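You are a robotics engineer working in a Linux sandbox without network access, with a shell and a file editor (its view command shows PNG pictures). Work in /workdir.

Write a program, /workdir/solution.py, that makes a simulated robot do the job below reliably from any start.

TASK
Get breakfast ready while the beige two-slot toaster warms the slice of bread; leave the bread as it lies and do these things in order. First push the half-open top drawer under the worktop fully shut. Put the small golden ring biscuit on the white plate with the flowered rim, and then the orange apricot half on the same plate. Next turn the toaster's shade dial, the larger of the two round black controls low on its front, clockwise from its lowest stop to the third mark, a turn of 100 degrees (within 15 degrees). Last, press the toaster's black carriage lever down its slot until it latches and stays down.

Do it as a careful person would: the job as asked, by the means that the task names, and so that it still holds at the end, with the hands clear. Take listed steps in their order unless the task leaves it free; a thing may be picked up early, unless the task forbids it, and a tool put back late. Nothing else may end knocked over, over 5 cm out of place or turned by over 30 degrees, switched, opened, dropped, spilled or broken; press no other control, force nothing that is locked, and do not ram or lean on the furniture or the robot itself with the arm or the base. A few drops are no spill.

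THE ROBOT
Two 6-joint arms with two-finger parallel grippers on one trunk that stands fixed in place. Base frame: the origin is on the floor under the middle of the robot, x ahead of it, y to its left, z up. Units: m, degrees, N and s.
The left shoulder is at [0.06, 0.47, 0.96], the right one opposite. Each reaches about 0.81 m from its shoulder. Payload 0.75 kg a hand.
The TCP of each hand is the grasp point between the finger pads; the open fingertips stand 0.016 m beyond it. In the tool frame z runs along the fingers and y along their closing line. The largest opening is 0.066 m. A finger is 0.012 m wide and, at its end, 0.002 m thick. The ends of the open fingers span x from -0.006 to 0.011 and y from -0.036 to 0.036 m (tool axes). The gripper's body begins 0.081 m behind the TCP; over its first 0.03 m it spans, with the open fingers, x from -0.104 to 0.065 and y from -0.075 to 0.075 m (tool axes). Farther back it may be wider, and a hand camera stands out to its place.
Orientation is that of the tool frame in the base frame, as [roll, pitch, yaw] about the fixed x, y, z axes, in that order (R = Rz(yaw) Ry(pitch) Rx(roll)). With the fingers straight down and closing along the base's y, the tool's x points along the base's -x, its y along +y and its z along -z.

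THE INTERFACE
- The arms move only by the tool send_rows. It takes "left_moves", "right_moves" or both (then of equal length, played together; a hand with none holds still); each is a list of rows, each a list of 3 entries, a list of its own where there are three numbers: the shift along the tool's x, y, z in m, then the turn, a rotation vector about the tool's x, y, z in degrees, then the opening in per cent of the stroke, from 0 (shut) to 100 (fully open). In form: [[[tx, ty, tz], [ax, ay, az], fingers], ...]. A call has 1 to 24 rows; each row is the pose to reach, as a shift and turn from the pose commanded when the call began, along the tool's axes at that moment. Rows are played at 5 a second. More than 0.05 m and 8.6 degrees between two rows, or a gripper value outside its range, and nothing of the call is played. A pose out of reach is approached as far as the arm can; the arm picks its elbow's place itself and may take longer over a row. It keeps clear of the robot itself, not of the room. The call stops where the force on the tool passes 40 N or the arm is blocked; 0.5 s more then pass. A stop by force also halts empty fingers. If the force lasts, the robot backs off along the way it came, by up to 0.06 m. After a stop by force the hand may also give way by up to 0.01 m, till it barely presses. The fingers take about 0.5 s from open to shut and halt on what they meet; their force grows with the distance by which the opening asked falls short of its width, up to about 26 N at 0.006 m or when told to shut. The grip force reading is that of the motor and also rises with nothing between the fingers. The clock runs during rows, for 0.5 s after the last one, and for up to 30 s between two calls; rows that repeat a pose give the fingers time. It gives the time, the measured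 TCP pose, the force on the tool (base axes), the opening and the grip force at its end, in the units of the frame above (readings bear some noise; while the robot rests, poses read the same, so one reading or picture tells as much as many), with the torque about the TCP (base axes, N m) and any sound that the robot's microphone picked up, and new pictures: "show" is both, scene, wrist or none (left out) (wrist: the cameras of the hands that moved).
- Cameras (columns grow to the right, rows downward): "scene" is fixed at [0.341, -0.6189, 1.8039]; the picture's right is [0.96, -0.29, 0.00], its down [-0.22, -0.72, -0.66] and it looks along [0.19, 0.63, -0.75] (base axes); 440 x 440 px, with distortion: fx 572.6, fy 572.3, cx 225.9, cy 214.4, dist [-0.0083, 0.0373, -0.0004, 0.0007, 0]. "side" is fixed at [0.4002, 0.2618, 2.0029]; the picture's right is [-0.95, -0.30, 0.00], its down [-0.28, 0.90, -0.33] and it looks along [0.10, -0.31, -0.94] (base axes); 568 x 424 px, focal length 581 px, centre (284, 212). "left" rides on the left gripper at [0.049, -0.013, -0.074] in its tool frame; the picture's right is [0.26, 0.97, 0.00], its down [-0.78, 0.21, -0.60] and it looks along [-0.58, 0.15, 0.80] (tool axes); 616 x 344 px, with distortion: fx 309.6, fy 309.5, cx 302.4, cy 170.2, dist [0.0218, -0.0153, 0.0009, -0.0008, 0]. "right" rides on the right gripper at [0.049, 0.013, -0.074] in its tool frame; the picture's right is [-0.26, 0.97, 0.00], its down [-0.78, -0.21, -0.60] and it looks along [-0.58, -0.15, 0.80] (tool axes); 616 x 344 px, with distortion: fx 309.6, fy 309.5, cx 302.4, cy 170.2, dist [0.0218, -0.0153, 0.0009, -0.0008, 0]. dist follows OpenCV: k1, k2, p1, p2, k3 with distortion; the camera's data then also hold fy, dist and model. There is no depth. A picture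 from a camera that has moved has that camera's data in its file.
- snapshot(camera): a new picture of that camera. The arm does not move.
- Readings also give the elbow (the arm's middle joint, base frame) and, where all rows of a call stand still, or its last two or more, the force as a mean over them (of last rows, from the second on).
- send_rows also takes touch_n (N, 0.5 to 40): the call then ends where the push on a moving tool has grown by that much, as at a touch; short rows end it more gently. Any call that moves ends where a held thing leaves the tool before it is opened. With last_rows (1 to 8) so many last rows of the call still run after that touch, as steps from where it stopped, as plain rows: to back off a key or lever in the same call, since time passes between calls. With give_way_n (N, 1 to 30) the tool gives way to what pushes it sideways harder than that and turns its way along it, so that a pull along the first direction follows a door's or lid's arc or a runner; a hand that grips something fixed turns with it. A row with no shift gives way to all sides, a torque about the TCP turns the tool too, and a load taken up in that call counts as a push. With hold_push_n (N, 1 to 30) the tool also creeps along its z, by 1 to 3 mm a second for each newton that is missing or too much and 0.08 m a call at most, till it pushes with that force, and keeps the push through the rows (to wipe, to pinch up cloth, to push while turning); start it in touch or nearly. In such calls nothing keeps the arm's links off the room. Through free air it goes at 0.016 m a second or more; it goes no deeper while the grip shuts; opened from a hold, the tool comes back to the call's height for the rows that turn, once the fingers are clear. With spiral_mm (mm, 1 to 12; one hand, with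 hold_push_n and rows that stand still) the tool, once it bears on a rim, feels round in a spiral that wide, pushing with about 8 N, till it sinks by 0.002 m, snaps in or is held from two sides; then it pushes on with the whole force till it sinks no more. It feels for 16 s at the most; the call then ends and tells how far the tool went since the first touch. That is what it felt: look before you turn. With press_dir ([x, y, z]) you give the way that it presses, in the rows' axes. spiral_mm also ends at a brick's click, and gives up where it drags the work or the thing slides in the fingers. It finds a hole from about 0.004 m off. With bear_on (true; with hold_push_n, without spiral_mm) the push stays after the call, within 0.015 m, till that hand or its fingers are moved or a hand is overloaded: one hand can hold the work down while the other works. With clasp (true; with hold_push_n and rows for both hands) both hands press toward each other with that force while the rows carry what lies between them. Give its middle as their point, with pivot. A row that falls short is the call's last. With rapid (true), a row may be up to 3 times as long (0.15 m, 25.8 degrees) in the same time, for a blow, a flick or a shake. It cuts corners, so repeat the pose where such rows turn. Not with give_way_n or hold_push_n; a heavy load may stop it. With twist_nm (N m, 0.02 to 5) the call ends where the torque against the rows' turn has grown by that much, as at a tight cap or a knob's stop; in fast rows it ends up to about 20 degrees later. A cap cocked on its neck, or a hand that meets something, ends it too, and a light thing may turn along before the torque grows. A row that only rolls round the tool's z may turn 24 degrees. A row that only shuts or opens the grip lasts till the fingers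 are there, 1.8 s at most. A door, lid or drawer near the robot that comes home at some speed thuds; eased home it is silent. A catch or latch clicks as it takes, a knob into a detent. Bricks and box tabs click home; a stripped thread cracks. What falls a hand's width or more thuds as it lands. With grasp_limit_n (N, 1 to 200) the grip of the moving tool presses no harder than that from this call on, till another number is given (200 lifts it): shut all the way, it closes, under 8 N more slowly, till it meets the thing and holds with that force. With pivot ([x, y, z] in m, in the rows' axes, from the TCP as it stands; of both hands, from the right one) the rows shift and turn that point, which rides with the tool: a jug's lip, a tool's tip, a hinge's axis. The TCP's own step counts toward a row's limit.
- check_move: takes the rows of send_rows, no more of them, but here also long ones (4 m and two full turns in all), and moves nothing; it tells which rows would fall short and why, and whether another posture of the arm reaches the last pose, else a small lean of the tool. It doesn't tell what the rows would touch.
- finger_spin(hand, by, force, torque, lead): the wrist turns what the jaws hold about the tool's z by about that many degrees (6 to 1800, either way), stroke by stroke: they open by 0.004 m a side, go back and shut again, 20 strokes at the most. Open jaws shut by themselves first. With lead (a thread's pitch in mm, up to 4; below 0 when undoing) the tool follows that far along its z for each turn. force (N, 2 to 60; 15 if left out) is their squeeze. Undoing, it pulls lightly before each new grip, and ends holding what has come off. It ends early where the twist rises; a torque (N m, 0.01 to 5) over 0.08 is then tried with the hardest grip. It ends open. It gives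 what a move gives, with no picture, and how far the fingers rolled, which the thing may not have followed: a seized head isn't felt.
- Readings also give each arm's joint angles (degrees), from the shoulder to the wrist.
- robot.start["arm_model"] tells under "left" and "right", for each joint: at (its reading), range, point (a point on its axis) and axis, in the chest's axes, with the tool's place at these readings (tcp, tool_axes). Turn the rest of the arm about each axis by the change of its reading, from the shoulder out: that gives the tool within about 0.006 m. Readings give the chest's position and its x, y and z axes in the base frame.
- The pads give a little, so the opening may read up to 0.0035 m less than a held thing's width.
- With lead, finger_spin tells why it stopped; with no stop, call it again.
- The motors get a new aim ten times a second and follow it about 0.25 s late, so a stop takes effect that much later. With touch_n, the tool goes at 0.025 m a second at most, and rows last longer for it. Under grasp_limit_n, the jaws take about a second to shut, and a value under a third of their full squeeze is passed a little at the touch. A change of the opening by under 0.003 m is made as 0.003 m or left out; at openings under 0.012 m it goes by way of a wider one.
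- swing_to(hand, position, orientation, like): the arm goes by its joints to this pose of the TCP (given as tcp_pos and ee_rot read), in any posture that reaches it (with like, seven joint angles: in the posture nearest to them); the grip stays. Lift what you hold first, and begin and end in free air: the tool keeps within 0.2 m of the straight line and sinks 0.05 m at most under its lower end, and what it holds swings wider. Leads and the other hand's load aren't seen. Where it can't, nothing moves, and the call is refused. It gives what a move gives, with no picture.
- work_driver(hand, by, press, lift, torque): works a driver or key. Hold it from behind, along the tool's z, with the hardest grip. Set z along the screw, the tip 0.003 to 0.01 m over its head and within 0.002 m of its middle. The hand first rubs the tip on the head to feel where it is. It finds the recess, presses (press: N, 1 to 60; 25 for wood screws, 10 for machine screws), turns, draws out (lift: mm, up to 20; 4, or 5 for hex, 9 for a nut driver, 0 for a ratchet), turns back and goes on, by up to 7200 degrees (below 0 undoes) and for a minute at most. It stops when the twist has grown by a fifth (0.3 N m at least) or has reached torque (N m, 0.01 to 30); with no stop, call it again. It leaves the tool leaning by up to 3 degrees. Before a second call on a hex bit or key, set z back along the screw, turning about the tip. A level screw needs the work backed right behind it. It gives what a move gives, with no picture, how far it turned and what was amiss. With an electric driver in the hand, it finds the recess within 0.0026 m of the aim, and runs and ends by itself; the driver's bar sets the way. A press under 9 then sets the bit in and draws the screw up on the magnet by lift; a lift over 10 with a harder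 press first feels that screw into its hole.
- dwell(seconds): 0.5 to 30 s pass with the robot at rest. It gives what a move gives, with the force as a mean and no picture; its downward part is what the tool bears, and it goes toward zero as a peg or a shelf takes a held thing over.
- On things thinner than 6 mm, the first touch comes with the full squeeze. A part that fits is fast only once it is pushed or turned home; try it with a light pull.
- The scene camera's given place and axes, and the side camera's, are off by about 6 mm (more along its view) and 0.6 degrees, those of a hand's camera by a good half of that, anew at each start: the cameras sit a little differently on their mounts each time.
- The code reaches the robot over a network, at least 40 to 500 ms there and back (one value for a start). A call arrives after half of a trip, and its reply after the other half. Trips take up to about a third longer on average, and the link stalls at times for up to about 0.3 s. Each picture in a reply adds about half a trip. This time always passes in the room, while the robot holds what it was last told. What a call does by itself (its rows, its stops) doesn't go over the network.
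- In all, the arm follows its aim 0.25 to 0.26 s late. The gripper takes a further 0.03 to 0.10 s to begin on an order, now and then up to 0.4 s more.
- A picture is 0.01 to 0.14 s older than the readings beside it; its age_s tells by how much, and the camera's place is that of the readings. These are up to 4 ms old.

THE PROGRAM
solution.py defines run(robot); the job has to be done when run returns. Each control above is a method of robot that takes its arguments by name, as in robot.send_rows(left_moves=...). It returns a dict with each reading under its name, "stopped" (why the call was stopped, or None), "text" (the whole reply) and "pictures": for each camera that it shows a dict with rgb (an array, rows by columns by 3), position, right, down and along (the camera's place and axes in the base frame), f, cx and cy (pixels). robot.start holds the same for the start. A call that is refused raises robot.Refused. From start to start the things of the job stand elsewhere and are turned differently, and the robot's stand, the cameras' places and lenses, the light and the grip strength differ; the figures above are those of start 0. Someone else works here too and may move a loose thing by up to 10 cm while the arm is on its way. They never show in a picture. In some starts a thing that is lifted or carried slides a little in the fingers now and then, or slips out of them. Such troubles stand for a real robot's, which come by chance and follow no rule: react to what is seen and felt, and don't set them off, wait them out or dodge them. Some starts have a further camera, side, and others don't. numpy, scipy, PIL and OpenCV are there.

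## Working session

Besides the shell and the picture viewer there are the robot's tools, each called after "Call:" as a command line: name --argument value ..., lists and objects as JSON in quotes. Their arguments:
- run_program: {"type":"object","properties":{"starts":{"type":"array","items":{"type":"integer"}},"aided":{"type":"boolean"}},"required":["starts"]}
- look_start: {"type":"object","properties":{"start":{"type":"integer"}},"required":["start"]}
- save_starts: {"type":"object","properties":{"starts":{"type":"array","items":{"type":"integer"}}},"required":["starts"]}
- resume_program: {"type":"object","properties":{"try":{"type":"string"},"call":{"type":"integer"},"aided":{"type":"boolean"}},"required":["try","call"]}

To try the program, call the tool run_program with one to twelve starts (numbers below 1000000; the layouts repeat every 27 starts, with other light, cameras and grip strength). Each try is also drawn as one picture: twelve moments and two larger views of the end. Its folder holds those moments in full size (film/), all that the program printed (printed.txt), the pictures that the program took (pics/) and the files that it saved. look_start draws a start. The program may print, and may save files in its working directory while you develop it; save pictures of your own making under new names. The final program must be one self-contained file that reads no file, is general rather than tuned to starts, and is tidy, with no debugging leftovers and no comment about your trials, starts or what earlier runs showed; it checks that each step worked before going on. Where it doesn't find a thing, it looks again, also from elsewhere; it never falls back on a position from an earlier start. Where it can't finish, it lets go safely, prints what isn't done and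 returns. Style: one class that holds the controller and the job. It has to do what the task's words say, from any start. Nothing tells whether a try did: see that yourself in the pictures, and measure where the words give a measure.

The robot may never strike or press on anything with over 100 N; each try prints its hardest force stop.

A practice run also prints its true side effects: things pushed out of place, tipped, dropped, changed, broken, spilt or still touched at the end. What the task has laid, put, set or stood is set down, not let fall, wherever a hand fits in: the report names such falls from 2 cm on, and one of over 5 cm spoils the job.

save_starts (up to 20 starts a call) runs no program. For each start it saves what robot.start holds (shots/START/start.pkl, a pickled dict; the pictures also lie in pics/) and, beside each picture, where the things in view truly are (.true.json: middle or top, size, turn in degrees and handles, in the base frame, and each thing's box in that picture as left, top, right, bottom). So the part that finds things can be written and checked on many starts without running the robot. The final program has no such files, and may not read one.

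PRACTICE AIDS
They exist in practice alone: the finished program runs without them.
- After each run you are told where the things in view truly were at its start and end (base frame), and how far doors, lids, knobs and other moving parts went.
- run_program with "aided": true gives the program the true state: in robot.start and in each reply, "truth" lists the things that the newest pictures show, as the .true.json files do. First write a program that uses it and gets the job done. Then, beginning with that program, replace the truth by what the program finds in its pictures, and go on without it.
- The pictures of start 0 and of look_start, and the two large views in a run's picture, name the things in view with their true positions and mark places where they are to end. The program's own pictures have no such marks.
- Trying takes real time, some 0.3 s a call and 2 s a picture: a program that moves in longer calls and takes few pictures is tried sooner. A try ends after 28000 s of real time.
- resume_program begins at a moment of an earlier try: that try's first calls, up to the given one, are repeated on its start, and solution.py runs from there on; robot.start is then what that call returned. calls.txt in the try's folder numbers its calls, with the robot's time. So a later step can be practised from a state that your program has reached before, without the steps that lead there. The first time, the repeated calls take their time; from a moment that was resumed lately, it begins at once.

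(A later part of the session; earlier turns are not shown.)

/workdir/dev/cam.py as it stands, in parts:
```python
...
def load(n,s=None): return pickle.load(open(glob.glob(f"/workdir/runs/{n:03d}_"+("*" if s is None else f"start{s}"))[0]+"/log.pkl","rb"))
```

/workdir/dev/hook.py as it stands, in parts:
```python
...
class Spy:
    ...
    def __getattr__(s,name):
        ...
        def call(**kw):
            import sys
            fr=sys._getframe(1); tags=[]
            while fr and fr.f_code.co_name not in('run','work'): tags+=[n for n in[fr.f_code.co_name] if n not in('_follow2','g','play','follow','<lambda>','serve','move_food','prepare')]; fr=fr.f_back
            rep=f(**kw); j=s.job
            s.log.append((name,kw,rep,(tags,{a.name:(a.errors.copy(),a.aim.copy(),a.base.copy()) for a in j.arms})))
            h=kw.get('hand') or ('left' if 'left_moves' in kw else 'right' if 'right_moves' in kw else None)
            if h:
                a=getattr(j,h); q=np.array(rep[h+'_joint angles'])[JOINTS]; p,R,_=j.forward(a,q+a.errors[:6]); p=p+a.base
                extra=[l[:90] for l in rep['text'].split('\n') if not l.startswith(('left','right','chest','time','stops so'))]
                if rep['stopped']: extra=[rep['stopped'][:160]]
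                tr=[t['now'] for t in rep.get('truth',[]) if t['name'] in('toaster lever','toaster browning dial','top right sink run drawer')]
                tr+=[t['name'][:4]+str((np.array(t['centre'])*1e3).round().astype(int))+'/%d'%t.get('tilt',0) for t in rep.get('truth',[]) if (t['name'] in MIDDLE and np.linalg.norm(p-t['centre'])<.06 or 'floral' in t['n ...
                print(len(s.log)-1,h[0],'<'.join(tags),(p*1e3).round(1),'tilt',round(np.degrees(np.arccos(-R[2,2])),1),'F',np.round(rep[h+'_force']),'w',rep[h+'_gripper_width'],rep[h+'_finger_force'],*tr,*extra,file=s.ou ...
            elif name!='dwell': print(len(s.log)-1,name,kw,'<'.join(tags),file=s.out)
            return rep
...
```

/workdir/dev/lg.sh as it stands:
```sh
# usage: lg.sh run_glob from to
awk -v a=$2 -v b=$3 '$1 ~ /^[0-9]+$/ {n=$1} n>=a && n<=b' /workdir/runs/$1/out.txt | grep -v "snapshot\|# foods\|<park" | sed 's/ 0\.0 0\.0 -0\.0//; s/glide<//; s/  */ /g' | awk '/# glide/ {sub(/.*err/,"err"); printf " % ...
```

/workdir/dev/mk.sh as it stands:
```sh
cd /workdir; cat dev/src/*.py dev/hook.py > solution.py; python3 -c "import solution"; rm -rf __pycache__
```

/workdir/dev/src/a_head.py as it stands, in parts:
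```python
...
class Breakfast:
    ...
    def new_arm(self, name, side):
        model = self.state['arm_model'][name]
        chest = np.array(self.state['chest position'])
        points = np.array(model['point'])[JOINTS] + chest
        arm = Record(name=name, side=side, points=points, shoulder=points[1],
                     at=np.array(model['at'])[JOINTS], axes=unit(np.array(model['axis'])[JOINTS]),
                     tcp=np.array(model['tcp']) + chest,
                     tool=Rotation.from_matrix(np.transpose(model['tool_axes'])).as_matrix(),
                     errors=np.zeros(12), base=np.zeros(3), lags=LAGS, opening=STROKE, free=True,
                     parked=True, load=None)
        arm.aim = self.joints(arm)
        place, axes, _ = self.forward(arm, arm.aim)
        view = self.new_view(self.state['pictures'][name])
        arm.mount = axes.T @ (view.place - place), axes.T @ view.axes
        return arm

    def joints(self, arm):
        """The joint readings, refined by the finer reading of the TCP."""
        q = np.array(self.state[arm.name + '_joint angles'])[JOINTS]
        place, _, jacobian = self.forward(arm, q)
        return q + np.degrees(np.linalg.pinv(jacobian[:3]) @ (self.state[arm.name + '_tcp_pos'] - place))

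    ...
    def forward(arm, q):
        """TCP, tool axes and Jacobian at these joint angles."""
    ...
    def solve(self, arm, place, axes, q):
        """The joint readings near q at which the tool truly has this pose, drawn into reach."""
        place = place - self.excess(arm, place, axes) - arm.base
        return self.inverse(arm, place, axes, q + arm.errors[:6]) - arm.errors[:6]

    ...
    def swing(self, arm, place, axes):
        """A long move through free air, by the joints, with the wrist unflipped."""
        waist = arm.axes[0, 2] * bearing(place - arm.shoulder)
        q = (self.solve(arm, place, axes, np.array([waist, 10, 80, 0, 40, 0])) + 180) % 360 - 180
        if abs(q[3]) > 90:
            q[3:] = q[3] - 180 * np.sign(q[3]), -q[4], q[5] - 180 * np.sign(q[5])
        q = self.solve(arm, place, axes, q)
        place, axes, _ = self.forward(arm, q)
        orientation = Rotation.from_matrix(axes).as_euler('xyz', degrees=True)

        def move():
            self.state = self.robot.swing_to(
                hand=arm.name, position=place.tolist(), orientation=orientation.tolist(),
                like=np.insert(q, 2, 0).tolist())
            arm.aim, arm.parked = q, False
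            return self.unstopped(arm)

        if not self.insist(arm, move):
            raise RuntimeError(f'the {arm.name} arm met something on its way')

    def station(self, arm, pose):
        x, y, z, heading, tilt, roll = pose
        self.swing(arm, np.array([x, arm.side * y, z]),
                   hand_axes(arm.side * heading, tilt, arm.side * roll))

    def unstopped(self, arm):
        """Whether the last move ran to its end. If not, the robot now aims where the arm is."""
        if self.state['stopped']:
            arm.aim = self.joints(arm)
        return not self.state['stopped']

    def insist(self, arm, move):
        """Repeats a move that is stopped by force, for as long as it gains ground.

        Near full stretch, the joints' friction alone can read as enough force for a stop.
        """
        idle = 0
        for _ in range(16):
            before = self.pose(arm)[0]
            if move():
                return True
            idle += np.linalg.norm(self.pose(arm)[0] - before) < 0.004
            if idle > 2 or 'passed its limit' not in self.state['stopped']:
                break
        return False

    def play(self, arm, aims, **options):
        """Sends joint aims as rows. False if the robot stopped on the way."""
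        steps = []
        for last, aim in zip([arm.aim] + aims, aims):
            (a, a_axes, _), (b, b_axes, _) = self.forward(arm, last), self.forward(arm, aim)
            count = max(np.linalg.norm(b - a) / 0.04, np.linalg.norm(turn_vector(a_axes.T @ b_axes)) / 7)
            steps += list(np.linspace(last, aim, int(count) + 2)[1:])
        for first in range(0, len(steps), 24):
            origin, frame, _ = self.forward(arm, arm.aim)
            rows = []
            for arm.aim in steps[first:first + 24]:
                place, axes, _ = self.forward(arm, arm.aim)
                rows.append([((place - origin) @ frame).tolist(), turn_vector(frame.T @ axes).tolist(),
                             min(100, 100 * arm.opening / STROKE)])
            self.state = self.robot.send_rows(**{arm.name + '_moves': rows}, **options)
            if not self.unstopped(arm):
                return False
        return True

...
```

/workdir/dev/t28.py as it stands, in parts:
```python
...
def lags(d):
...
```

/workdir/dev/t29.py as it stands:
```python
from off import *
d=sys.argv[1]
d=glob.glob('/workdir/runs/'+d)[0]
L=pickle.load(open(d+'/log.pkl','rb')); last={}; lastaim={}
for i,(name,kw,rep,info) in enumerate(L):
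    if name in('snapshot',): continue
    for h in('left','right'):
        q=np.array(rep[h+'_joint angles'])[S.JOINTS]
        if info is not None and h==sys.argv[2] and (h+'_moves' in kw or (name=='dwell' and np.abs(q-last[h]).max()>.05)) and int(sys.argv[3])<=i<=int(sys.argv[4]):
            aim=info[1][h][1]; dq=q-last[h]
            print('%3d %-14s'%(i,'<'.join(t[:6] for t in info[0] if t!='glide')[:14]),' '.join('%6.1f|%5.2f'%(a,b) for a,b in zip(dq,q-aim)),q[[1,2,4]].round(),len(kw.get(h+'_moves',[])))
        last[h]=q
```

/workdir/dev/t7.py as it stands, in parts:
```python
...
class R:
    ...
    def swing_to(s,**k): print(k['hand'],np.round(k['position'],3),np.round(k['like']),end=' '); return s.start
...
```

```bash
cd /workdir; sh dev/lg.sh 019_start2 95 2000 150 | grep -v "plate_sightings\|fingers<\|width<\|stance\|look_at\|overview\|sight_\|level_near" | sed 's/stopped in row \([0-9]*\).*/STOP\1/; s/ 0\.000[01] 0\.0 -0\.0//; s/ 0\.0 0\.0 -0\.0//' | head -75
```

```text
108 l move<insist<pick [674. 288.9 962.7] tilt 34.7 F [24. -6. 1.] w 0.0659 0.0 err [ 0.5 0.6 -0.6]
111 l move<insist<pick [716.8 275.7 939.7] tilt 35.0 F [-35. 13. -6.] w 0.0659 0.1 ring[722 274 915]/0 err [ 0. 0.3 -0.3]
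112 l move<insist<pick [717.7 274.7 928.9] tilt 35.7 F [-4. 2. 7.] w 0.0659 0.0 ring[722 274 915]/0 err [ 1.3 -0.4 3.1]
 # pick True
116 l move<insist<carry [719. 274.4 964.6] tilt 36.2 F [-37. 12. -7.] w 0.0445 3.2 ring[722 274 948]/0 err [-0.1 0. -1.4]
118 l move<insist<carry [712.8 261. 962.7] tilt 35.9 F [-34. 13. -7.] w 0.0445 3.2 ring[716 260 947]/0 STOP3
119 l move<insist<carry [707.2 249. 971.2] tilt 37.0 F [-24. 9. -4.] w 0.0445 3.2 ring[711 248 955]/1 STOP3
120 l move<insist<carry [700.5 234.6 976.3] tilt 37.5 F [-19. 7. -4.] w 0.0445 3.3 ring[704 233 961]/2 STOP3
121 l move<insist<carry [654. 135.8 982.6] tilt 36.8 F [-31. 20. -8.] w 0.0445 3.7 ring[657 135 967]/1 err [ 2.6 1.9 16.8]
 # carry True
125 l move<insist<put [655.5 134.9 954. ] tilt 36.5 F [ 5. -2. 7.] w 0.0445 3.7 ring[658 133 939]/1 err [ 3.3 -0. 14. ]
128 l move<insist<shift<let_go [659. 133.8 961.6] tilt 37.9 F [ 20. -11. 6.] w 0.0586 0.0 ring[661 133 920]/0 flor[660 100 920]/0 stop
129 l move<insist<shift<let_go [ 651.1 136.5 1024.9] tilt 39.2 F [-8. 5. -9.] w 0.0586 0.1 flor[660 100 920]/0 err [-1.5 0.2 21. ] err
149 r move<insist<pick [ 585.1 -135.4 957.3] tilt 38.4 F [5. 2. 5.] w 0.0658 0.1 err [-0.6 -0.7 -3.9]
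152 r move<insist<pick [ 624.1 -111.4 939.3] tilt 39.0 F [-21. -14. -3.] w 0.0658 0.0 apri[ 627 -110 918]/0 err [-0.2 0.3 1.2]
153 r move<insist<pick [ 624.1 -110.6 925.3] tilt 39.2 F [1. 1. 9.] w 0.0658 0.1 apri[ 627 -110 918]/0 err [0.1 0.7 2.2]
 # pick True
157 r move<insist<carry [ 626.1 -109.6 937.4] tilt 39.6 F [ 2. 2. -9.] w 0.0326 2.4 apri[ 627 -109 926]/0 err [ 0.1 0.4 -4.6]
159 r move<insist<carry [599.4 -73.3 943.7] tilt 35.2 F [-22. -16. -3.] w 0.0326 2.7 apri[600 -73 932]/4 err [-0.5 -0.1 1.2]
 # carry True
163 r move<insist<put [599.4 -72.6 934.3] tilt 35.0 F [3. 1. 6.] w 0.0326 2.7 apri[600 -73 922]/5 err [ 0. -0.1 -0.6]
166 r move<insist<shift<let_go [596. -76.1 974.3] tilt 34.7 F [ 3. 2. -7.] w 0.0467 0.1 flor[660 100 920]/0 apri[600 -74 918]/0 err [ 
185 l move<insist<pick [543.6 17.9 984.3] tilt 30.1 F [-20. 19. -9.] w 0.0654 0.1 STOP3
186 l move<insist<pick [548.5 7.7 987. ] tilt 34.5 F [-26. 25. -8.] w 0.0654 0.0 STOP3
187 l move<insist<pick [562.6 -43.3 965.1] tilt 50.4 F [ 5. -3. 7.] w 0.0654 0.1 err [1.6 0.7 4.8]
190 l move<insist<pick [596.4 -69.1 939.2] tilt 59.2 F [-21. 28. 1.] w 0.0654 0.1 apri[600 -74 918]/0 err [ 0.8 -0.5 4.2]
191 l move<insist<pick [596.6 -69. 924.2] tilt 59.5 F [ 5. -7. 6.] w 0.0654 0.0 apri[600 -74 918]/0 err [ 0.9 -0.2 3.8]
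 # pick True
195 l move<insist<carry [596.8 -71.3 962.9] tilt 60.2 F [-15. 18. -1.] w 0.0349 3.6 apri[601 -74 952]/0 err [-1.2 -1.8 0.4]
197 l move<insist<carry [607. -52.5 957.6] tilt 57.8 F [-18. 23. -1.] w 0.0349 3.2 apri[611 -55 948]/2 STOP3
198 l move<insist<carry [612.2 -41.9 960.8] tilt 57.0 F [-24. 26. -3.] w 0.0349 3.2 apri[616 -45 950]/3 STOP3
199 l move<insist<carry [619.7 -29.3 968.5] tilt 56.7 F [-26. 28. -3.] w 0.0349 3.1 apri[623 -32 957]/3 STOP3
200 l move<insist<carry [632.6 -9.5 968.9] tilt 55.3 F [-20. 20. -4.] w 0.0349 3.2 apri[636 -12 958]/5 STOP4
201 l move<insist<carry [676.5 64.4 982.6] tilt 51.4 F [-13. 8. -9.] w 0.0349 3.0 apri[680 63 971]/9 err [-2.3 -0.8 18.9]
 # carry True
205 l move<insist<put [680.6 64.5 952.3] tilt 50.9 F [-5. 2. 4.] w 0.0349 3.0 apri[683 62 940]/9 err [ 1.7 -0.8 10.1]
208 l move<insist<shift<let_go [679.7 65.4 980.7] tilt 52.9 F [-8. 6. 3.] w 0.049 0.1 flor[660 100 920]/0 apri[684 62 923]/0 stopped i
209 l move<insist<shift<let_go [674.7 66.8 995.4] tilt 51.9 F [ 14. -11. -4.] w 0.049 0.0 flor[660 100 920]/0 err [ 0.5 -1.3 -2. ] err
 # toaster_in {dial=[ 0.6901 -0.1507 0.9475] inward=[ 1. 0.0002 -0. ]}
227 r move<insist<swing<set_dial [ 596.3 -150. 950.7] tilt 56.6 F [1. 2. 6.] w 0.0658 0.1
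228 r move<insist<read_dial<set_dial [ 637.2 -147.8 955.4] tilt 57.2 F [-16. -12. 2.] w 0.0658 0.0 err [-0.1 2.6 1.8]
 # read_dial -1.7025
233 r move<insist<set_dial [ 657.3 -149.2 953.2] tilt 59.2 F [-19. -17. 0.] w 0.0458 0.0 err [-0.2 -0.1 -0.3]
234 r move<insist<set_dial [ 677.8 -149.3 952.9] tilt 58.8 F [-23. -19. -0.] w 0.0458 0.0 err [ 0.2 0.2 -0.6]
238 r set_dial [ 678.4 -154. 954.7] tilt 58.5 F [24. 15. -0.] w 0.0227 16.5 0.0001 28.6 -0.0
241 r move<insist<shift<set_dial [ 653.1 -154.2 950.6] tilt 57.9 F [20. 13. -4.] w 0.0437 0.1 0.0001 28.5 -0.0 err [-0.2 -0.4 -4.3]
244 r move<insist<read_dial<set_dial [ 637.9 -151. 955.5] tilt 57.4 F [-15. -13. 1.] w 0.0658 0.1 0.0001 28.5 -0.0 err [0.4 0.4 2.1]
 # read_dial 25.2694
249 r move<insist<set_dial [ 656.6 -148.8 955.1] tilt 59.5 F [-19. -17. 0.] w 0.0442 0.1 0.0001 28.5 -0.0 err [-1.1 0.4 1.6]
250 r move<insist<set_dial [ 677.8 -149.7 953.4] tilt 59.6 F [-24. -19. -0.] w 0.0442 0.1 0.0001 28.5 -0.0 err [ 0.1 -0.3 0.1]
254 r set_dial [ 678. -153.8 953.5] tilt 58.4 F [20. 14. -0.] w 0.0227 13.3 0.0001 66.3 -0.0 heard: click
257 r move<insist<shift<set_dial [ 653.2 -154.2 951.8] tilt 58.8 F [19. 13. -6.] w 0.0438 0.0 0.0001 66.2 -0.0 err [-1. -0.1 -4.3]
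260 r move<insist<read_dial<set_dial [ 637.8 -151.3 955.4] tilt 57.2 F [-16. -14. 0.] w 0.0658 0.1 0.0001 66.2 -0.0 err [ 0.8 -0. 2.5]
 # read_dial 62.0944
266 r move<insist<set_dial [ 657.4 -149.1 953.6] tilt 59.5 F [-20. -18. 1.] w 0.0434 0.2 0.0001 66.2 -0.0 err [ 0.2 -0.1 1.3]
267 r move<insist<set_dial [ 676.8 -149.4 951.8] tilt 59.6 F [-24. -19. 0.] w 0.0434 0.1 0.0001 66.2 -0.0 err [-0.3 0.2 -0.5]
271 r set_dial [ 677.4 -154.2 954. ] tilt 58.5 F [20. 14. 0.] w 0.0227 13.0 0.0001 101.8 -0.0 heard: click
274 r move<insist<shift<set_dial [ 652.8 -153.1 953.1] tilt 58.8 F [20. 13. -4.] w 0.0437 0.0 0.0001 100.5 -0.0 err [-0.5 -0.9 -4.7]
277 r move<insist<read_dial<set_dial [ 638. -151.8 956.3] tilt 57.2 F [-16. -13. 0.] w 0.0658 0.2 0.0001 100.5 -0.0 err [0.5 0.1 2.6]
 # read_dial 97.7983
 # toaster_in {dial=[ 0.6898 -0.1517 0.9477] inward=[ 1. 0.0086 -0. ]}
 # paddle_in [ 0.6775 -0.1218 1.0647]
292 r move<insist<swing<press_lever [ 595.1 -121.3 1069.8] tilt 59.0 F [13. 12. 1.] w 0.0658 0.1 0.0001 100.5 -0.0
295 r move<insist<press_lever [ 672.3 -124.4 1100.2] tilt 61.7 F [-25. -17. -8.] w 0.0 7.9 0.0001 100.5 -0.0 err [-0.7 0.5 -0.8]
296 r press<press_lever [ 672.9 -123.5 1096.2] tilt 61.7 F [4. 3. 6.] w 0.0 7.9 0.0001 100.5 -0.0
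297 r press<press_lever [ 673.8 -123.2 1079.1] tilt 61.2 F [16. 13. 8.] w 0.0 8.0 0.0001 100.5 0.0073
298 r press<press_lever [ 674.5 -125.5 1066.7] tilt 61.4 F [22. 16. 8.] w 0.0 8.1 0.0001 100.4 0.0197
299 r press<press_lever [ 672.2 -123.8 1062.2] tilt 62.0 F [22. 15. 7.] w 0.0 8.5 0.0001 100.4 0.0247
300 r press<press_lever [ 671.3 -124.8 1057.9] tilt 62.1 F [ 3. 1. -1.] w 0.0 8.0 0.0001 100.4 0.0288
301 r press<press_lever [ 671.4 -124.2 1057.9] tilt 62.2 F [14. 11. 8.] w 0.0 8.2 0.0001 100.4 0.0288
302 r press<press_lever [ 671.9 -125.2 1057.3] tilt 62.4 F [10. 8. 9.] w 0.0 7.9 0.0001 100.3 0.0286
303 r press<press_lever [ 671.6 -124.8 1056.5] tilt 62.3 F [-6. -5. 3.] w 0.0 8.2 0.0001 100.3 0.0294
304 r press<press_lever [ 671.6 -124.2 1053.1] tilt 61.8 F [-17. -12. 1.] w 0.0 8.5 0.0001 100.3 0.0332
305 r press<press_lever [ 672.5 -123.8 1049.9] tilt 62.0 F [ 2. 2. 12.] w 0.0 8.3 0.0001 100.3 0.0362
```

```bash
cd /workdir; grep -n "" runs/019_start20/out.txt | grep -v "snapshot\|# foods\|plate_sightings" | awk -F: '{ $1=""; print }' | sed -n '/overview/,/sight_toaster/p' | grep -v "look_at\|<park" | sed 's/ 0\.0 0\.0 -0\.0//; s/  */ /g' | cut -c1-210 | tail -62
```

```text
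 # sight_food [0.6818 0.3265 0.9095]
 # stance {place=[0.6801 0.3269 0.9276] gap=0.0388 h-13 t35}
 # plate_stance {place=[0.6364 0.1455 0.9326] gap=0.0105 h-29 t35}
 108 l move<insist<glide<pick [635.4 337.2 961.6] tilt 34.9 F [ 3. -0. 7.] w 0.066 0.0
 # glide True goal [636.3 337. 962.1] err [-0.7 0.7 -0.7]
 111 l move<insist<glide<pick [680. 325.9 939.8] tilt 35.2 F [-23. 6. -3.] w 0.066 0.1 ring[684 327 915]/0
 # glide True goal [680.1 326.8 939.1] err [-0.1 -1.2 0.5]
 112 l move<insist<glide<pick [680.1 324.9 927.6] tilt 35.4 F [ 4. 0. 13.] w 0.0658 0.1 ring[684 327 915]/0
 # glide True goal [680.1 326.8 924.1] err [ 0. -1.6 3.9]
 113 l fingers<pick [680.3 325.5 928.7] tilt 35.5 F [ 7. -3. -1.] w 0.066 0.0 ring[684 327 915]/0
 114 l fingers<pick [681.2 325.8 930.2] tilt 35.7 F [4. 0. 0.] w 0.0439 6.6 ring[684 326 916]/0
 115 l width<fingers<pick [681.3 325.8 931.3] tilt 35.8 F [ 4. 0. -0.] w 0.0439 6.4 ring[684 326 916]/0
 # pick True
 116 l move<insist<glide<carry [682. 326.3 963.6] tilt 35.8 F [ 0. 0. -9.] w 0.0439 6.4 ring[684 326 948]/0
 # glide True goal [681.4 325.8 963.8] err [ 0.5 1.1 -0.9]
 117 l width<carry [681.7 326.1 963.4] tilt 35.7 F [-1. 0. -9.] w 0.0439 6.5 ring[684 326 949]/0
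 118 l move<insist<glide<carry [636.8 145.1 962.9] tilt 35.0 F [-24. 14. -5.] w 0.0439 6.4 ring[640 144 947]/1
 # glide True goal [636.4 145.5 963.8] err [ 0.5 -0.6 -1.4]
 119 l width<carry [637.1 145. 962.4] tilt 35.0 F [-19. 12. -3.] w 0.0439 6.5 ring[640 144 947]/1
 # carry True
 122 l move<insist<glide<put [635.3 144.9 938.1] tilt 35.0 F [ 5. -1. 7.] w 0.0439 5.9 ring[639 144 922]/1
 # glide True goal [636.4 145.5 938.8] err [-0.7 -0.4 -1. ]
 123 l fingers<let_go [635.7 145. 938.3] tilt 35.1 F [-2. 1. -4.] w 0.0439 6.4 ring[639 144 922]/1 flor[655 118 920]/0
 124 l fingers<let_go [636.4 144.3 939.4] tilt 35.4 F [13. -7. 1.] w 0.058 0.1 ring[639 144 920]/0 flor[655 118 920]/0
 125 l move<insist<glide<shift<let_go [632.4 148.5 979.3] tilt 35.4 F [-1. -0. -8.] w 0.058 0.0 ring[639 144 920]/0 flor[655 118 920]/0
 # glide True goal [631.5 147.7 982.1] err [ 0.6 0.4 -2.5]
 # glide True goal [ 562.4 187.2 1019.6] err [-0.7 1.5 2. ]
 # overview [0.6394 0.128 0.915 ]
 # overview [ 0.5957 -0.1083 0.9185]
 # stance {place=[ 0.5833 -0.095 0.9247] gap=0.0154 h-47 t61}
 # sight_plate [0.6529 0.117 0.931 ]
 # glide True goal [ 570. -18.7 1015.6] err [-33.6 33.1 -9. ]
 # level_near 0.9125
 # sight_food [ 0.5911 -0.0886 0.9125]
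 # stance {place=[ 0.5889 -0.0863 0.9247] gap=0.0154 h-46 t61}
 # plate_stance {place=[0.6458 0.0865 0.9325] gap=0.0106 h-33 t37}
 145 l move<insist<glide<pick [559.9 -55.4 960.8] tilt 49.7 F [ 4. -4. 6.] w 0.066 0.0
 # glide True goal [560. -55.9 963.8] err [-0.3 0.1 -3.5]
 148 l move<insist<glide<pick [586.5 -88.4 938.6] tilt 60.8 F [-23. 21. 2.] w 0.066 0.0 apri[596 -88 918]/0
 # glide True goal [588.8 -86.5 939.2] err [-1.6 -1.6 0.1]
 149 l move<insist<glide<pick [588.3 -88.2 927.8] tilt 61.7 F [ 7. -8. 7.] w 0.0658 0.1 apri[596 -88 918]/0
 # glide True goal [588.8 -86.5 924.2] err [-0.4 -1.8 3.8]
 150 l fingers<pick [588.6 -88.9 929.1] tilt 62.1 F [ 15. -15. -1.] w 0.066 0.0 apri[596 -88 918]/0
 151 l fingers<pick [589.2 -88.2 928.8] tilt 62.2 F [-0. 1. 1.] w 0.0381 3.5 apri[594 -90 919]/0
 152 l width<fingers<pick [589.2 -88.2 928.8] tilt 62.2 F [ 0. -0. -1.] w 0.0381 4.1 apri[595 -90 919]/0
 # pick True
 153 l move<insist<glide<carry [588.5 -88.2 956.3] tilt 61.8 F [ -2. -0. -10.] w 0.0381 4.4 apri[594 -90 946]/0
 # glide True goal [589.3 -88. 962.2] err [-0.3 0.2 -6.1]
 154 l width<carry [589.5 -87.5 957.1] tilt 61.9 F [ 0. -1. -8.] w 0.0381 4.2 apri[594 -90 947]/0
 155 l move<insist<glide<carry [647.5 88.7 967. ] tilt 37.1 F [-27. 16. -5.] w 0.0381 3.7 apri[648 89 957]/25
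 # glide True goal [645.8 86.5 965.3] err [1.6 2. 1.5]
 156 l width<carry [647.5 88.7 967.5] tilt 37.1 F [-26. 15. -5.] w 0.0381 3.8 apri[648 90 957]/25
 # carry True
 159 l move<insist<glide<put [645.4 86. 942.9] tilt 36.7 F [ 5. -4. 2.] w 0.0381 4.4 apri[647 87 933]/25 stopped in row 6 (left hand) the force on the tool passed its limit at 40 N (the readings are from after 
 160 l move<insist<glide<put [646.5 86. 969.3] tilt 38.9 F [ 5. -3. -5.] w 0.0381 3.4 apri[648 87 959]/23
 # glide True goal [645.8 86.5 947.6] err [ 0.7 -0.1 21. ]
 161 l fingers<let_go [647.3 85.5 976. ] tilt 39.6 F [ 2. -2. -8.] w 0.0381 4.1 flor[655 118 920]/0 apri[649 86 966]/22
 162 l fingers<let_go [648.1 86.4 980.7] tilt 40.2 F [ 32. -20. 5.] w 0.052 0.0 flor[655 118 920]/0 apri[645 89 923]/0
 163 l move<insist<glide<shift<let_go [ 639.3 93. 1046.2] tilt 42.8 F [ 30. -17. 6.] w 0.052 0.1 flor[655 118 920]/0
 # glide True goal [ 642.3 89.2 1023.6] err [-3. 3.4 22.7]
 # glide True goal [ 572. 135.9 1086.3] err [-3.3 3.6 19.4]
 # overview [0.6454 0.072 0.9185]
```

```bash
cd /workdir/dev; python3 t29.py 019_start2 left 116 133; echo; python3 t29.py 019_start2 left 183 212; echo;  python3 t29.py 019_start20 left 153 168; grep -h "stopped" ../runs/019_*/out.txt | sed 's/.*stopped/stopped/' | sed 's/row [0-9]*//' | sort | uniq -c
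```

```text
116 move<insist<ca    0.0| 0.11    0.4| 0.46   -7.0| 0.90    0.0| 0.00    6.7|-0.11   -0.1|-0.01 [51. 35. 57.] 5
117 width<carry       0.0| 0.11    0.1| 0.56    0.0| 0.90   -0.1|-0.10    0.0|-0.11    0.0|-0.01 [51. 35. 57.] 1
118 move<insist<ca    1.2|-11.93   -0.7| 1.50    1.4|-0.30    0.2|-0.29   -0.5|-0.79   -0.1|-0.43 [50. 36. 57.] 12
119 move<insist<ca    1.2|-10.73   -1.8|-0.30    2.2| 1.90   -0.4|-0.42   -1.5|-2.29    0.2|-0.23 [48. 38. 55.] 11
120 move<insist<ca    1.3|-9.43   -1.1|-1.40    1.3| 3.20    0.1|-0.59   -0.7|-2.99   -0.2|-0.43 [47. 40. 55.] 10
121 move<insist<ca    9.2|-0.23    0.8|-0.60   -3.0| 0.20    0.0|-0.59    2.9|-0.09    0.6| 0.17 [48. 36. 58.] 9
122 width<carry       0.0|-0.23    0.1|-0.50    0.0| 0.20    0.0|-0.59    0.0|-0.09    0.0| 0.17 [48. 36. 58.] 1
125 move<insist<pu    0.0|-0.26    0.3|-0.02    4.6|-1.71    0.0|-0.65   -4.7| 0.84   -0.3| 0.32 [49. 41. 53.] 12
126 finger<let_go     0.1| 0.09    0.0| 2.11   -0.5|-0.13   -0.3|-0.37    0.0| 0.31   -0.1| 0.12 [49. 41. 53.] 2
127 finger<let_go    -0.1|-0.01   -0.1| 2.01   -0.3|-0.43    0.0|-0.37   -0.2| 0.11    0.0| 0.12 [48. 40. 53.] 1
128 move<insist<sh    0.0|-0.02    0.0| 3.63    0.1| 7.40    0.0|-0.41   -0.4|-8.01   -0.1| 0.11 [48. 40. 52.] 6
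129 move<insist<sh    0.1| 0.02   -2.1| 1.53   -7.7|-0.30    0.2| 0.14    8.5| 0.49    0.0|-0.02 [46. 33. 61.] 7
130 move<insist<sh    0.1|-0.13  -24.7| 1.21   32.8|-0.18   -0.4|-0.20   -9.5| 0.34    0.6| 0.32 [22. 66. 51.] 6
131 finger<park       0.1| 0.12   -0.6| 1.26    0.1| 0.39    0.1|-0.02   -0.2| 0.18   -0.2| 0.10 [21. 66. 51.] 1
132 finger<park      -0.1| 0.02   -0.1| 1.16    0.0| 0.39    0.1| 0.08    0.0| 0.18   -0.1| 0.00 [21. 66. 51.] 1

185 move<insist<pi    0.5|-5.63   -1.7|-0.60    6.7|-12.27   -1.1|16.69   -7.2|31.26    1.8|-22.54 [49. 32. 68.] 7
186 move<insist<pi    0.8|-4.83   -1.6|-2.20    4.1|-8.17   -1.7|14.99   -6.9|24.36    2.8|-19.74 [48. 36. 61.] 6
187 move<insist<pi    4.5|-0.33    2.2|-0.00    7.2|-0.97  -14.2| 0.79  -23.6| 0.76   18.8|-0.94 [50. 43. 38.] 6
188 look<pick         0.0|-0.33    0.1| 0.10    0.1|-0.87   -0.1| 0.69    0.0| 0.76    0.0|-0.94 [50. 43. 38.] 0
190 move<insist<pi   -0.4|-0.04   11.4| 0.29  -12.6|-0.42   -4.8| 1.23   -7.3| 1.01    3.5|-1.37 [61. 31. 30.] 6
191 move<insist<pi    0.0|-0.33    0.2| 0.06    2.6|-0.97   -2.0| 0.93   -2.8| 0.52    2.2|-1.13 [62. 33. 27.] 6
192 finger<pick      -0.1|-0.10    0.0| 1.94   -0.1|-0.15    1.2| 1.33   -0.1| 0.44   -1.5|-1.45 [62. 33. 27.] 1
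193 finger<pick       0.0|-0.10   -0.1| 1.84   -0.4|-0.55   -0.6| 0.73    0.0| 0.44    0.7|-0.75 [61. 33. 27.] 1
194 width<finger<p    0.0|-0.10    0.0| 1.84    0.1|-0.45   -0.2| 0.53   -0.2| 0.24    0.2|-0.55 [61. 33. 27.] 1
195 move<insist<ca    0.0|-0.10   -0.1| 0.32   -6.2|-0.03    4.4| 0.79    5.7| 0.13   -5.4|-1.16 [61. 27. 33.] 5
196 width<carry       0.0|-0.10    0.0| 0.32    0.0|-0.03    0.1| 0.89    0.0| 0.13    0.0|-1.16 [61. 27. 33.] 1
197 move<insist<ca   -2.0|12.73   -1.6| 3.73    2.8| 3.92    3.4|-14.32    0.6|-12.07   -3.7|16.82 [60. 29. 33.] 12
198 move<insist<ca   -1.1|11.63   -1.3| 2.43    1.5| 5.42    1.8|-12.52    0.3|-11.77   -2.0|14.82 [58. 31. 34.] 11
199 move<insist<ca   -1.3|10.33   -1.4| 1.03    1.1| 6.52    1.5|-11.02    0.4|-11.37   -1.9|12.92 [57. 32. 34.] 10
200 move<insist<ca   -2.2| 8.13   -0.4| 0.63   -0.1| 6.42    3.0|-8.02    1.6|-9.77   -3.5| 9.42 [57. 32. 36.] 9
201 move<insist<ca   -8.0| 0.13    0.3| 0.93   -5.3| 1.12    8.5| 0.48    8.5|-1.27   -9.7|-0.28 [57. 27. 44.] 7
202 width<carry       0.0| 0.13    0.0| 0.93   -0.1| 1.02    0.1| 0.58    0.1|-1.17    0.0|-0.28 [57. 26. 44.] 1
205 move<insist<pu   -0.1| 0.05    1.3|-1.04    3.1| 0.50   -0.5| 0.58   -3.9|-1.20    0.5|-0.25 [58. 30. 40.] 12
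206 finger<let_go     0.0|-0.01   -0.2| 1.61    0.8| 0.84   -0.1| 0.26   -1.7|-1.26    0.1|-0.03 [58. 30. 39.] 1
207 finger<let_go     0.0|-0.01    0.0| 1.61   -0.8| 0.04    0.0| 0.26    1.5| 0.24   -0.1|-0.13 [58. 30. 40.] 1
208 move<insist<sh    0.0|-0.01   -2.2| 2.74    0.3| 4.04    0.0| 0.25    0.3|-5.38    0.0|-0.13 [56. 30. 40.] 6
209 move<insist<sh    0.1| 0.06   -0.6| 2.14   -2.2| 1.84    0.1| 0.09    3.8|-1.58   -0.2|-0.20 [55. 28. 44.] 4
210 move<insist<sh   -0.1|-0.03   -2.5|25.68    3.4|-36.13   -0.1|-0.04   -1.6|12.17    0.1|-0.06 [53. 31. 43.] 6
211 move<insist<sh    0.1| 0.02   -3.6|22.08    7.8|-28.33   -0.1|-0.15   -3.4| 8.77    0.0| 0.12 [49. 39. 39.] 6
212 move<insist<sh    0.0| 0.02   -2.1|19.98    4.2|-24.13   -0.1|-0.25   -1.1| 7.67    0.1| 0.22 [47. 43. 38.] 6

153 move<insist<ca    0.0| 0.11   -0.7| 3.06   -4.1| 1.38    0.5| 0.04    5.2|-0.33   -0.8|-0.22 [61. 30. 27.] 5
154 width<carry      -0.1| 0.01    0.0| 3.06   -0.1| 1.28    0.1| 0.14    0.0|-0.33    0.0|-0.22 [61. 30. 27.] 1
155 move<insist<ca  -13.5| 0.01   -5.0| 0.70   -4.6| 0.18    0.2|-0.01   34.4| 0.38    0.6|-0.13 [56. 25. 61.] 14
156 width<carry       0.0| 0.01    0.1| 0.80   -0.3|-0.12    0.0|-0.01    0.2| 0.58    0.0|-0.13 [56. 25. 62.] 1
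159 move<insist<pu    0.2|-0.09   -1.2| 3.31    6.9|-0.12    0.3|-0.14   -5.3| 0.50    0.0|-0.11 [55. 32. 56.] 6
160 move<insist<pu    0.0| 0.02   -1.8| 1.51   -0.7| 0.22   -0.2|-0.10    0.3| 0.20    0.0| 0.02 [53. 31. 57.] 3
161 finger<let_go     0.0| 0.10   -0.2| 2.02   -0.6|-0.15    0.0| 0.05    0.1| 0.50    0.0| 0.12 [53. 30. 57.] 1
162 finger<let_go    -0.1|-0.00   -0.6| 1.42    0.5| 0.35    0.0| 0.05   -0.5| 0.00    0.0| 0.12 [52. 31. 56.] 1
163 move<insist<sh    0.0|-0.01   -3.7| 0.65   -4.5| 1.73   -0.2|-0.16    5.6|-1.13   -0.1| 0.04 [48. 26. 62.] 6
164 move<insist<sh    0.1| 0.00  -27.0| 0.75   36.4| 0.40   -0.7|-0.41  -11.7|-0.14    0.6| 0.23 [21. 63. 50.] 6
165 finger<park       0.0| 0.03   -1.1| 0.90    0.1| 0.77    0.1| 0.02   -0.1| 0.06    0.0| 0.20 [20. 63. 50.] 1
166 finger<park       0.0| 0.03   -0.1| 0.80   -0.1| 0.67   -0.3|-0.28    0.0| 0.06    0.0| 0.20 [20. 63. 50.] 1
     16 stopped in  (left hand): the force on the tool passed its limit at 40 N (the readings are from after the stop); the commanded pose is now the measured one
```

```bash
cd /workdir; python3 - <<'E'
p='dev/src/a_head.py'; s=open(p).read()
old=s[s.index('        q = self.solve(arm, place, axes, q)\n        place, axes, _ = self.forward(arm, q)\n        orientation'):s.index('    def station(')]
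new='''        q, arm.parked = self.solve(arm, place, axes, q), False
        if not self.insist(arm, lambda: self.aim_at(arm, q)):
            self.steady(arm)
            raise RuntimeError(f'the {arm.name} arm met something on its way')

    def aim_at(self, arm, q):
        """Sends the joints to this aim. False if the robot stopped on the way."""
        place, axes, _ = self.forward(arm, q)
        self.state = self.robot.swing_to(
            hand=arm.name, position=place.tolist(), like=np.insert(q, 2, 0).tolist(),
            orientation=Rotation.from_matrix(axes).as_euler('xyz', degrees=True).tolist())
        arm.aim, arm.stop = q, self.state['stopped']
        return not arm.stop

'''
s=s.replace(old,new)
old=s[s.index('    def unstopped('):s.index('    def insist(')]
new='''    def steady(self, arm):
        """A stop leaves the aim unknown: sets the one at which the arm stays where it is."""
        stop = arm.stop
        for _ in range(3):
            if self.aim_at(arm, self.joints(arm) - arm.lags.mean(axis=0)):
                break
        arm.stop = stop

'''
s=s.replace(old,new)
s=s.replace("'passed its limit' not in self.state['stopped']","'passed its limit' not in arm.stop")
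s=s.replace('''            if not self.unstopped(arm):
                return False
''','''            arm.stop = self.state['stopped']
            if arm.stop:
                self.steady(arm)
                return False
''')
s=s.replace("parked=True, load=None)","parked=True, load=None, stop=None)")
open(p,'w').write(s)
p='dev/hook.py'; s=open(p).read()
s=s.replace("('_follow2','g','play','follow','<lambda>','serve','move_food','prepare')","('_follow2','g','play','follow','<lambda>','serve','move_food','prepare','move','insist','aim_at')")
s=s.replace("if rep['stopped']: extra=[rep['stopped'][:160]]","if rep['stopped']: extra=['STOP '+rep['stopped'].replace('the force on the tool passed its limit at','F').replace(' (the readings are from after the stop); the commanded pose is now the measured one','').replace('stopped','')[:160]]")
open(p,'w').write(s)
E
sh dev/mk.sh
```

```text
(no output)
```

Call:
run_program --starts '[2]' --aided true

```text
start 2: the program ran to its end; ended at 360 s after 330 calls; force stops 7, the hardest at 40 N; side effects: none; picture: runs/020_start2/film.png
truly, at the start (base frame, m): top right sink run drawer middle [0.732, -0.206, 0.778], slid to 0.09 (shut 0.0, open 0.475); ring biscuit middle [0.722, 0.274, 0.915], turned 103.0 degrees; floral plate middle [0.66, 0.1, 0.92], turned 90.0 degrees; apricot half middle [0.627, -0.11, 0.918], turned -158.0 degrees; toaster browning dial middle [0.692, -0.15, 0.948], turned to 0.0 degrees (shut 0.0, open 250.0); toaster lever middle [0.801, -0.12, 1.036], slid to -0.0 (shut 0.0, open 0.076); tongs middle [0.635, 0.506, 0.925], turned 90.0 degrees
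truly, at the end (base frame, m): top right sink run drawer middle [0.822, -0.206, 0.778], slid to 0.0001 (shut 0.0, open 0.475); ring biscuit middle [0.656, 0.135, 0.92], turned 91.0 degrees; floral plate middle [0.661, 0.103, 0.92], turned 91.0 degrees; apricot half middle [0.679, 0.068, 0.923], turned -160.0 degrees; toaster browning dial middle [0.692, -0.151, 0.948], turned to 99.9 degrees (shut 0.0, open 250.0); toaster lever middle [0.801, -0.12, 0.961], slid to 0.0754 (shut 0.0, open 0.076); tongs middle [0.635, 0.506, 0.925], turned 90.0 degrees
truly, parts that move: top right sink run drawer slides from 0 (shut) to 475 (open) mm: 90 at the start, 0.1 to 90 on the way, 0.1 at the end; toaster browning dial turns from 0 (shut) to 250 (open) degrees: 0 at the start, 0 to 102.3 on the way, 99.9 at the end; toaster lever slides from 0 (shut) to 76 (open) mm: -0 at the start, -0 to 76 on the way, 75.4 at the end; right hot plate heat dial turns from 210 (shut) to 0 (open) degrees: 210 at the start, 210 to 210 on the way, 210 at the end; waffle iron switch slides from 0 (shut) to 14 (open) mm: -0 at the start, -0 to -0 on the way, -0 at the end; toaster cancel button slides from 0 (shut) to 2 (open) mm: -0 at the start, -0 to -0 on the way, -0 at the end; waffle iron lid turns from 0 (shut) to 102 (open) degrees: -0 at the start, -0 to -0 on the way, -0 at the end; blender speed dial turns from 0 (shut) to 120 (open) degrees: 0 at the start, 0 to 0 on the way, 0 at the end
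Breakfast is ready.
```

```bash
cd /workdir; cat > dev/lf.sh <<'E'
# usage: lf.sh run from to : only the food part, compact
sh /workdir/dev/lg.sh $1 ${2:-0} ${3:-9999} 400 | grep -v "plate_sightings\|width<\|look_at\|level_near\|# stance\|calibrate\|shut_drawer\|set_dial\|press_lever\|survey\|read_dial\|toaster_in\|paddle_in\|edge_in\|handle_in\|# press" | sed 's/ 0\.000[0-9] 0\.0 -0\.0//; s/ 0\.0 0\.0 -0\.0//; s/ flor\[[^]]*\]\/0//; s/ tilt / t/' | cut -c1-${4:-150}
E
sh dev/lf.sh 020_start2
```

```text
 # overview [0.7228 0.2767 0.915 ]
 # sight_plate [0.6582 0.103 0.931 ]
 # sight_food [0.7181 0.2753 0.9105]
 # plate_stance {place=[0.6512 0.1354 0.9326] gap=0.0092 h-30 t35}
108 l pick [673.7 289.1 960.6] t34.6 F [30. -8. 2.] w 0.0659 0.0 err [-0. 0.5 -2.8]
111 l pick [716.7 274.6 940.7] t34.9 F [-36. 11. -5.] w 0.0659 0.0 ring[722 274 915]/0 err [-0.2 -0.7 0.1]
112 l pick [716.5 274.6 928.3] t35.4 F [ 36. -10. 4.] w 0.0659 0.1 ring[722 274 915]/0 err [-0. -0.4 3.5]
113 l fingers<pick [716.5 274.6 928.9] t35.5 F [ 0. -0. -3.] w 0.0659 0.1 ring[722 274 915]/0
114 l fingers<pick [717.2 275.9 930.9] t35.7 F [-14. 3. -1.] w 0.0446 2.7 ring[721 274 916]/0
 # pick True
116 l carry [716.6 276.1 964.6] t35.9 F [-36. 13. -7.] w 0.0446 2.5 ring[721 274 949]/0 err [-0.7 0.2 0.3]
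118 l carry [708.5 260.3 959.2] t35.2 F [-32. 11. -7.] w 0.0446 3.1 ring[713 259 946]/0 STOP in row 3 (left hand): F 40 N
119 l steady<carry [708.1 260.4 961.1] t35.1 F [-20. 6. -7.] w 0.0446 3.0 ring[712 259 947]/1
120 l carry [701. 247.7 956.6] t34.6 F [-16. 7. -3.] w 0.0446 3.2 ring[705 247 942]/1 STOP in row 3 (left hand): F 40 N
121 l steady<carry [701. 249.6 957.3] t34.4 F [-5. 2. -1.] w 0.0446 3.6 ring[705 248 943]/1
122 l carry [693.7 235.9 953.2] t34.1 F [-4. 2. -0.] w 0.0446 3.1 ring[697 234 938]/2 STOP in row 3 (left hand): F 40 N
123 l steady<carry [692.9 236.2 953.1] t33.8 F [-24. 9. -8.] w 0.0446 3.1 ring[697 234 939]/2
124 l carry [682.6 213.7 952.2] t33.7 F [-28. 12. -6.] w 0.0446 3.6 ring[686 212 939]/2 STOP in row 4 (left hand): F 40 N
125 l steady<carry [681.6 214.2 952.4] t33.3 F [-23. 10. -7.] w 0.0446 3.2 ring[685 213 939]/2
126 l carry [650.5 134.6 965.1] t34.9 F [-32. 20. -8.] w 0.0446 3.0 ring[654 133 951]/1 err [-0.9 -0.2 0.6]
 # carry True
130 l put [650.3 135.1 948. ] t34.8 F [-3. 2. -3.] w 0.0446 3.7 ring[654 134 934]/1 STOP in row 5 (left hand): F 40 N
131 l steady<put [649.8 135.4 948.1] t34.6 F [-22. 12. -7.] w 0.0446 3.0 ring[653 134 934]/1
132 l put [650.9 134.7 938. ] t35.0 F [ 18. -11. 5.] w 0.0446 3.1 ring[655 133 925]/1 err [-0.3 -0.2 -0.6]
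133 l fingers<let_go [652. 134.4 937.8] t35.4 F [ 25. -16. 3.] w 0.0446 3.1 ring[656 133 924]/1
134 l fingers<let_go [651.6 134.7 938.5] t35.3 F [-3. 2. -6.] w 0.0586 0.0 ring[656 133 920]/0
135 l shift<let_go [646.3 137.7 977.2] t35.0 F [ -3. 2. -10.] w 0.0586 0.1 ring[656 133 920]/0 err [-0.2 -0.1 -3.6] err [0.6 0. 1.2]
 # overview [0.6579 0.1317 0.915 ]
 # overview [ 0.6278 -0.1038 0.9185]
 # sight_plate [0.6552 0.098 0.931 ]
 # sight_food [ 0.6261 -0.1099 0.9085]
 # plate_stance {place=[0.6185 0.0668 0.9289] gap=-0.0054 h44 t65}
 # relay_stance {place=[ 0.5999 -0.063 0.9276] gap=0.0095 h37 t35}
155 r pick [ 586.4 -136. 959.5] t38.8 F [3. 1. 6.] w 0.0658 0.0 err [-0.2 -0.7 -0.9]
158 r pick [ 624.8 -109.5 937.9] t38.8 F [-22. -14. -2.] w 0.0658 0.1 apri[ 627 -110 918]/0 err [0.1 1.3 0.4]
159 r pick [ 624.7 -109.5 925.7] t39.6 F [ 8. 6. 12.] w 0.0658 0.0 apri[ 627 -110 918]/0 err [-0. 1.4 2.8]
160 r fingers<pick [ 625.2 -109.2 926.7] t39.8 F [-10. -5. -6.] w 0.0658 0.1 apri[ 627 -110 918]/0
161 r fingers<pick [ 625.2 -109.2 926.7] t39.8 F [5. 2. 0.] w 0.0326 2.8 apri[ 626 -108 919]/0
 # pick True
163 r carry [ 626.1 -109.4 936.6] t39.7 F [ 1. 1. -8.] w 0.0326 2.7 apri[ 627 -109 927]/0 err [ 0.9 -0.2 -3.3]
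165 r carry [600. -61.9 940.2] t35.1 F [-24. -18. -4.] w 0.0326 2.8 apri[601 -62 931]/5 err [0.2 0.8 0.8]
 # carry True
169 r put [598.6 -62.3 929. ] t34.7 F [4. 5. 5.] w 0.0326 2.4 apri[599 -62 921]/5 err [-1.6 0.9 -2.5]
170 r fingers<let_go [598.8 -62.5 929. ] t34.7 F [-8. -7. -5.] w 0.0326 2.3 apri[599 -62 921]/5
171 r fingers<let_go [599. -62.7 929.5] t34.7 F [-9. -6. -6.] w 0.0467 0.2 apri[598 -63 918]/0
172 r shift<let_go [594.7 -66. 970. ] t34.3 F [ 2. 2. -8.] w 0.0467 0.1 apri[598 -63 918]/0 err [ 0.4 -0. -3.6] err [-0.5 0.3 0.3]
 # overview [ 0.5991 -0.0566 0.9185]
 # sight_plate [0.6582 0.102 0.931 ]
 # sight_food [ 0.5979 -0.0608 0.907 ]
 # plate_stance {place=[0.6781 0.0653 0.9315] gap=0.0089 h-33 t49}
191 l pick [555.7 -41.4 956.8] t49.6 F [-20. 27. -1.] w 0.0656 0.1 err [-1. 0.6 -1.5]
194 l pick [594.3 -60.5 933. ] t60.8 F [-20. 27. 2.] w 0.0656 0.1 apri[598 -63 918]/0 err [-0.3 -0.4 -0.5]
195 l pick [595.9 -60.7 923.5] t62.0 F [ 10. -19. 8.] w 0.0658 0.5 apri[598 -63 918]/0 err [ 0.9 -0.5 4.5]
196 l fingers<pick [596.2 -60.6 923.8] t62.1 F [ 11. -18. -2.] w 0.0656 0.0 apri[598 -63 918]/0
197 l fingers<pick [597.2 -60.5 926.1] t62.3 F [ 7. -9. 0.] w 0.036 2.4 apri[600 -62 919]/0
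 # pick True
199 l carry [595.8 -62.1 952.1] t61.8 F [-2. 2. -9.] w 0.036 3.0 apri[599 -62 943]/1 err [-0.9 -0.5 -8.7]
201 l carry [608.7 -40.7 954.1] t59.3 F [-20. 26. -1.] w 0.036 2.4 apri[611 -41 945]/3 STOP in row 4 (left hand): F 40 N
202 l steady<carry [608. -41.2 952.7] t59.2 F [ 12. -16. 2.] w 0.036 2.7 apri[611 -41 945]/3
203 l carry [615.4 -29.2 950.5] t57.9 F [-20. 26. -2.] w 0.036 2.8 apri[617 -30 942]/4 STOP in row 3 (left hand): F 40 N
204 l steady<carry [614.5 -29.9 950.3] t57.8 F [ 11. -14. 0.] w 0.036 2.3 apri[617 -30 942]/4
205 l carry [677.5 67. 960.2] t49.1 F [11. -8. 5.] w 0.036 2.7 apri[678 67 952]/13 err [-0.9 1.6 -0.9]
 # carry True
209 l put [678.4 66.4 934.4] t48.6 F [13. -9. 7.] w 0.036 2.5 apri[679 66 925]/13 err [ 0.5 1.4 -6.2]
210 l fingers<let_go [679.3 67.4 935.7] t48.7 F [-2. 2. -3.] w 0.0358 2.6 apri[679 67 928]/3
211 l fingers<let_go [679.5 67.2 937.8] t48.9 F [-4. 2. -4.] w 0.0499 0.1 apri[679 68 923]/0
212 l shift<let_go [673. 71.2 975.4] t48.3 F [-4. 3. -9.] w 0.0499 0.1 apri[679 68 923]/0 err [ 0.1 0.6 -3.3] err [-0.7 0.7 -0.3]
 # overview [0.6826 0.0682 0.9185]
```

```bash
cd /workdir; ls -l --time-style=full-iso runs/020_start2 runs/019_start2 runs/019_start20 runs/018_start1 runs/018_start4 | awk '{print $7,$9}' | grep "solution\|out.txt\|film.png"; ls runs/020_start2/pics | grep -c png; grep "flor" runs/020_start2/out.txt | sed 's/\[ *[0-9-][^F]*F/F/; s/w 0.*flor/flor/' | cut -c1-100; python3 - <<'E'
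import pickle,numpy as np
L=pickle.load(open('/workdir/runs/020_start2/log.pkl','rb'))
last=None
for i,(n,kw,rep,info) in enumerate(L):
    for t in rep.get('truth',[]):
        if 'floral' in t['name']:
            c=t['centre']
            if c!=last: print(i,info and info[0],c); last=c
E
```

```text
00:00:00.000000000 film.png
13:58:10.990756094 out.txt
13:42:04.594051325 solution.py
00:00:00.000000000 film.png
14:00:34.554090286 out.txt
13:42:07.090829050 solution.py
00:00:00.000000000 film.png
14:52:05.979150848 out.txt
14:36:59.687534922 solution.py
00:00:00.000000000 film.png
14:51:51.398135385 out.txt
14:36:57.500860554 solution.py
00:00:00.000000000 film.png
15:19:36.428104324 out.txt
15:03:40.852352170 solution.py
76
133 l fingers<let_go F [ 25. -16.   3.] flor[660 100 920]/0
134 l fingers<let_go F [-3.  2. -6.] flor[660 100 920]/0
135 l glide<shift<let_go F [ -3.   2. -10.] flor[660 100 920]/0
170 r fingers<let_go F [-8. -7. -5.] flor[660 100 920]/0 apri[599 -62 921]/5
171 r fingers<let_go F [-9. -6. -6.] flor[660 100 920]/0 apri[598 -63 918]/0
172 r glide<shift<let_go F [ 2.  2. -8.] flor[660 100 920]/0 apri[598 -63 918]/0
210 l fingers<let_go F [-2.  2. -3.] flor[661 103 920]/0 apri[679  67 928]/3
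211 l fingers<let_go F [-4.  2. -4.] flor[661 103 920]/0 apri[679  68 923]/0
212 l glide<shift<let_go F [-4.  3. -9.] flor[661 103 920]/0 apri[679  68 923]/0
0 None [0.66, 0.1, 0.92]
205 ['glide', 'carry'] [0.661, 0.103, 0.92]
```

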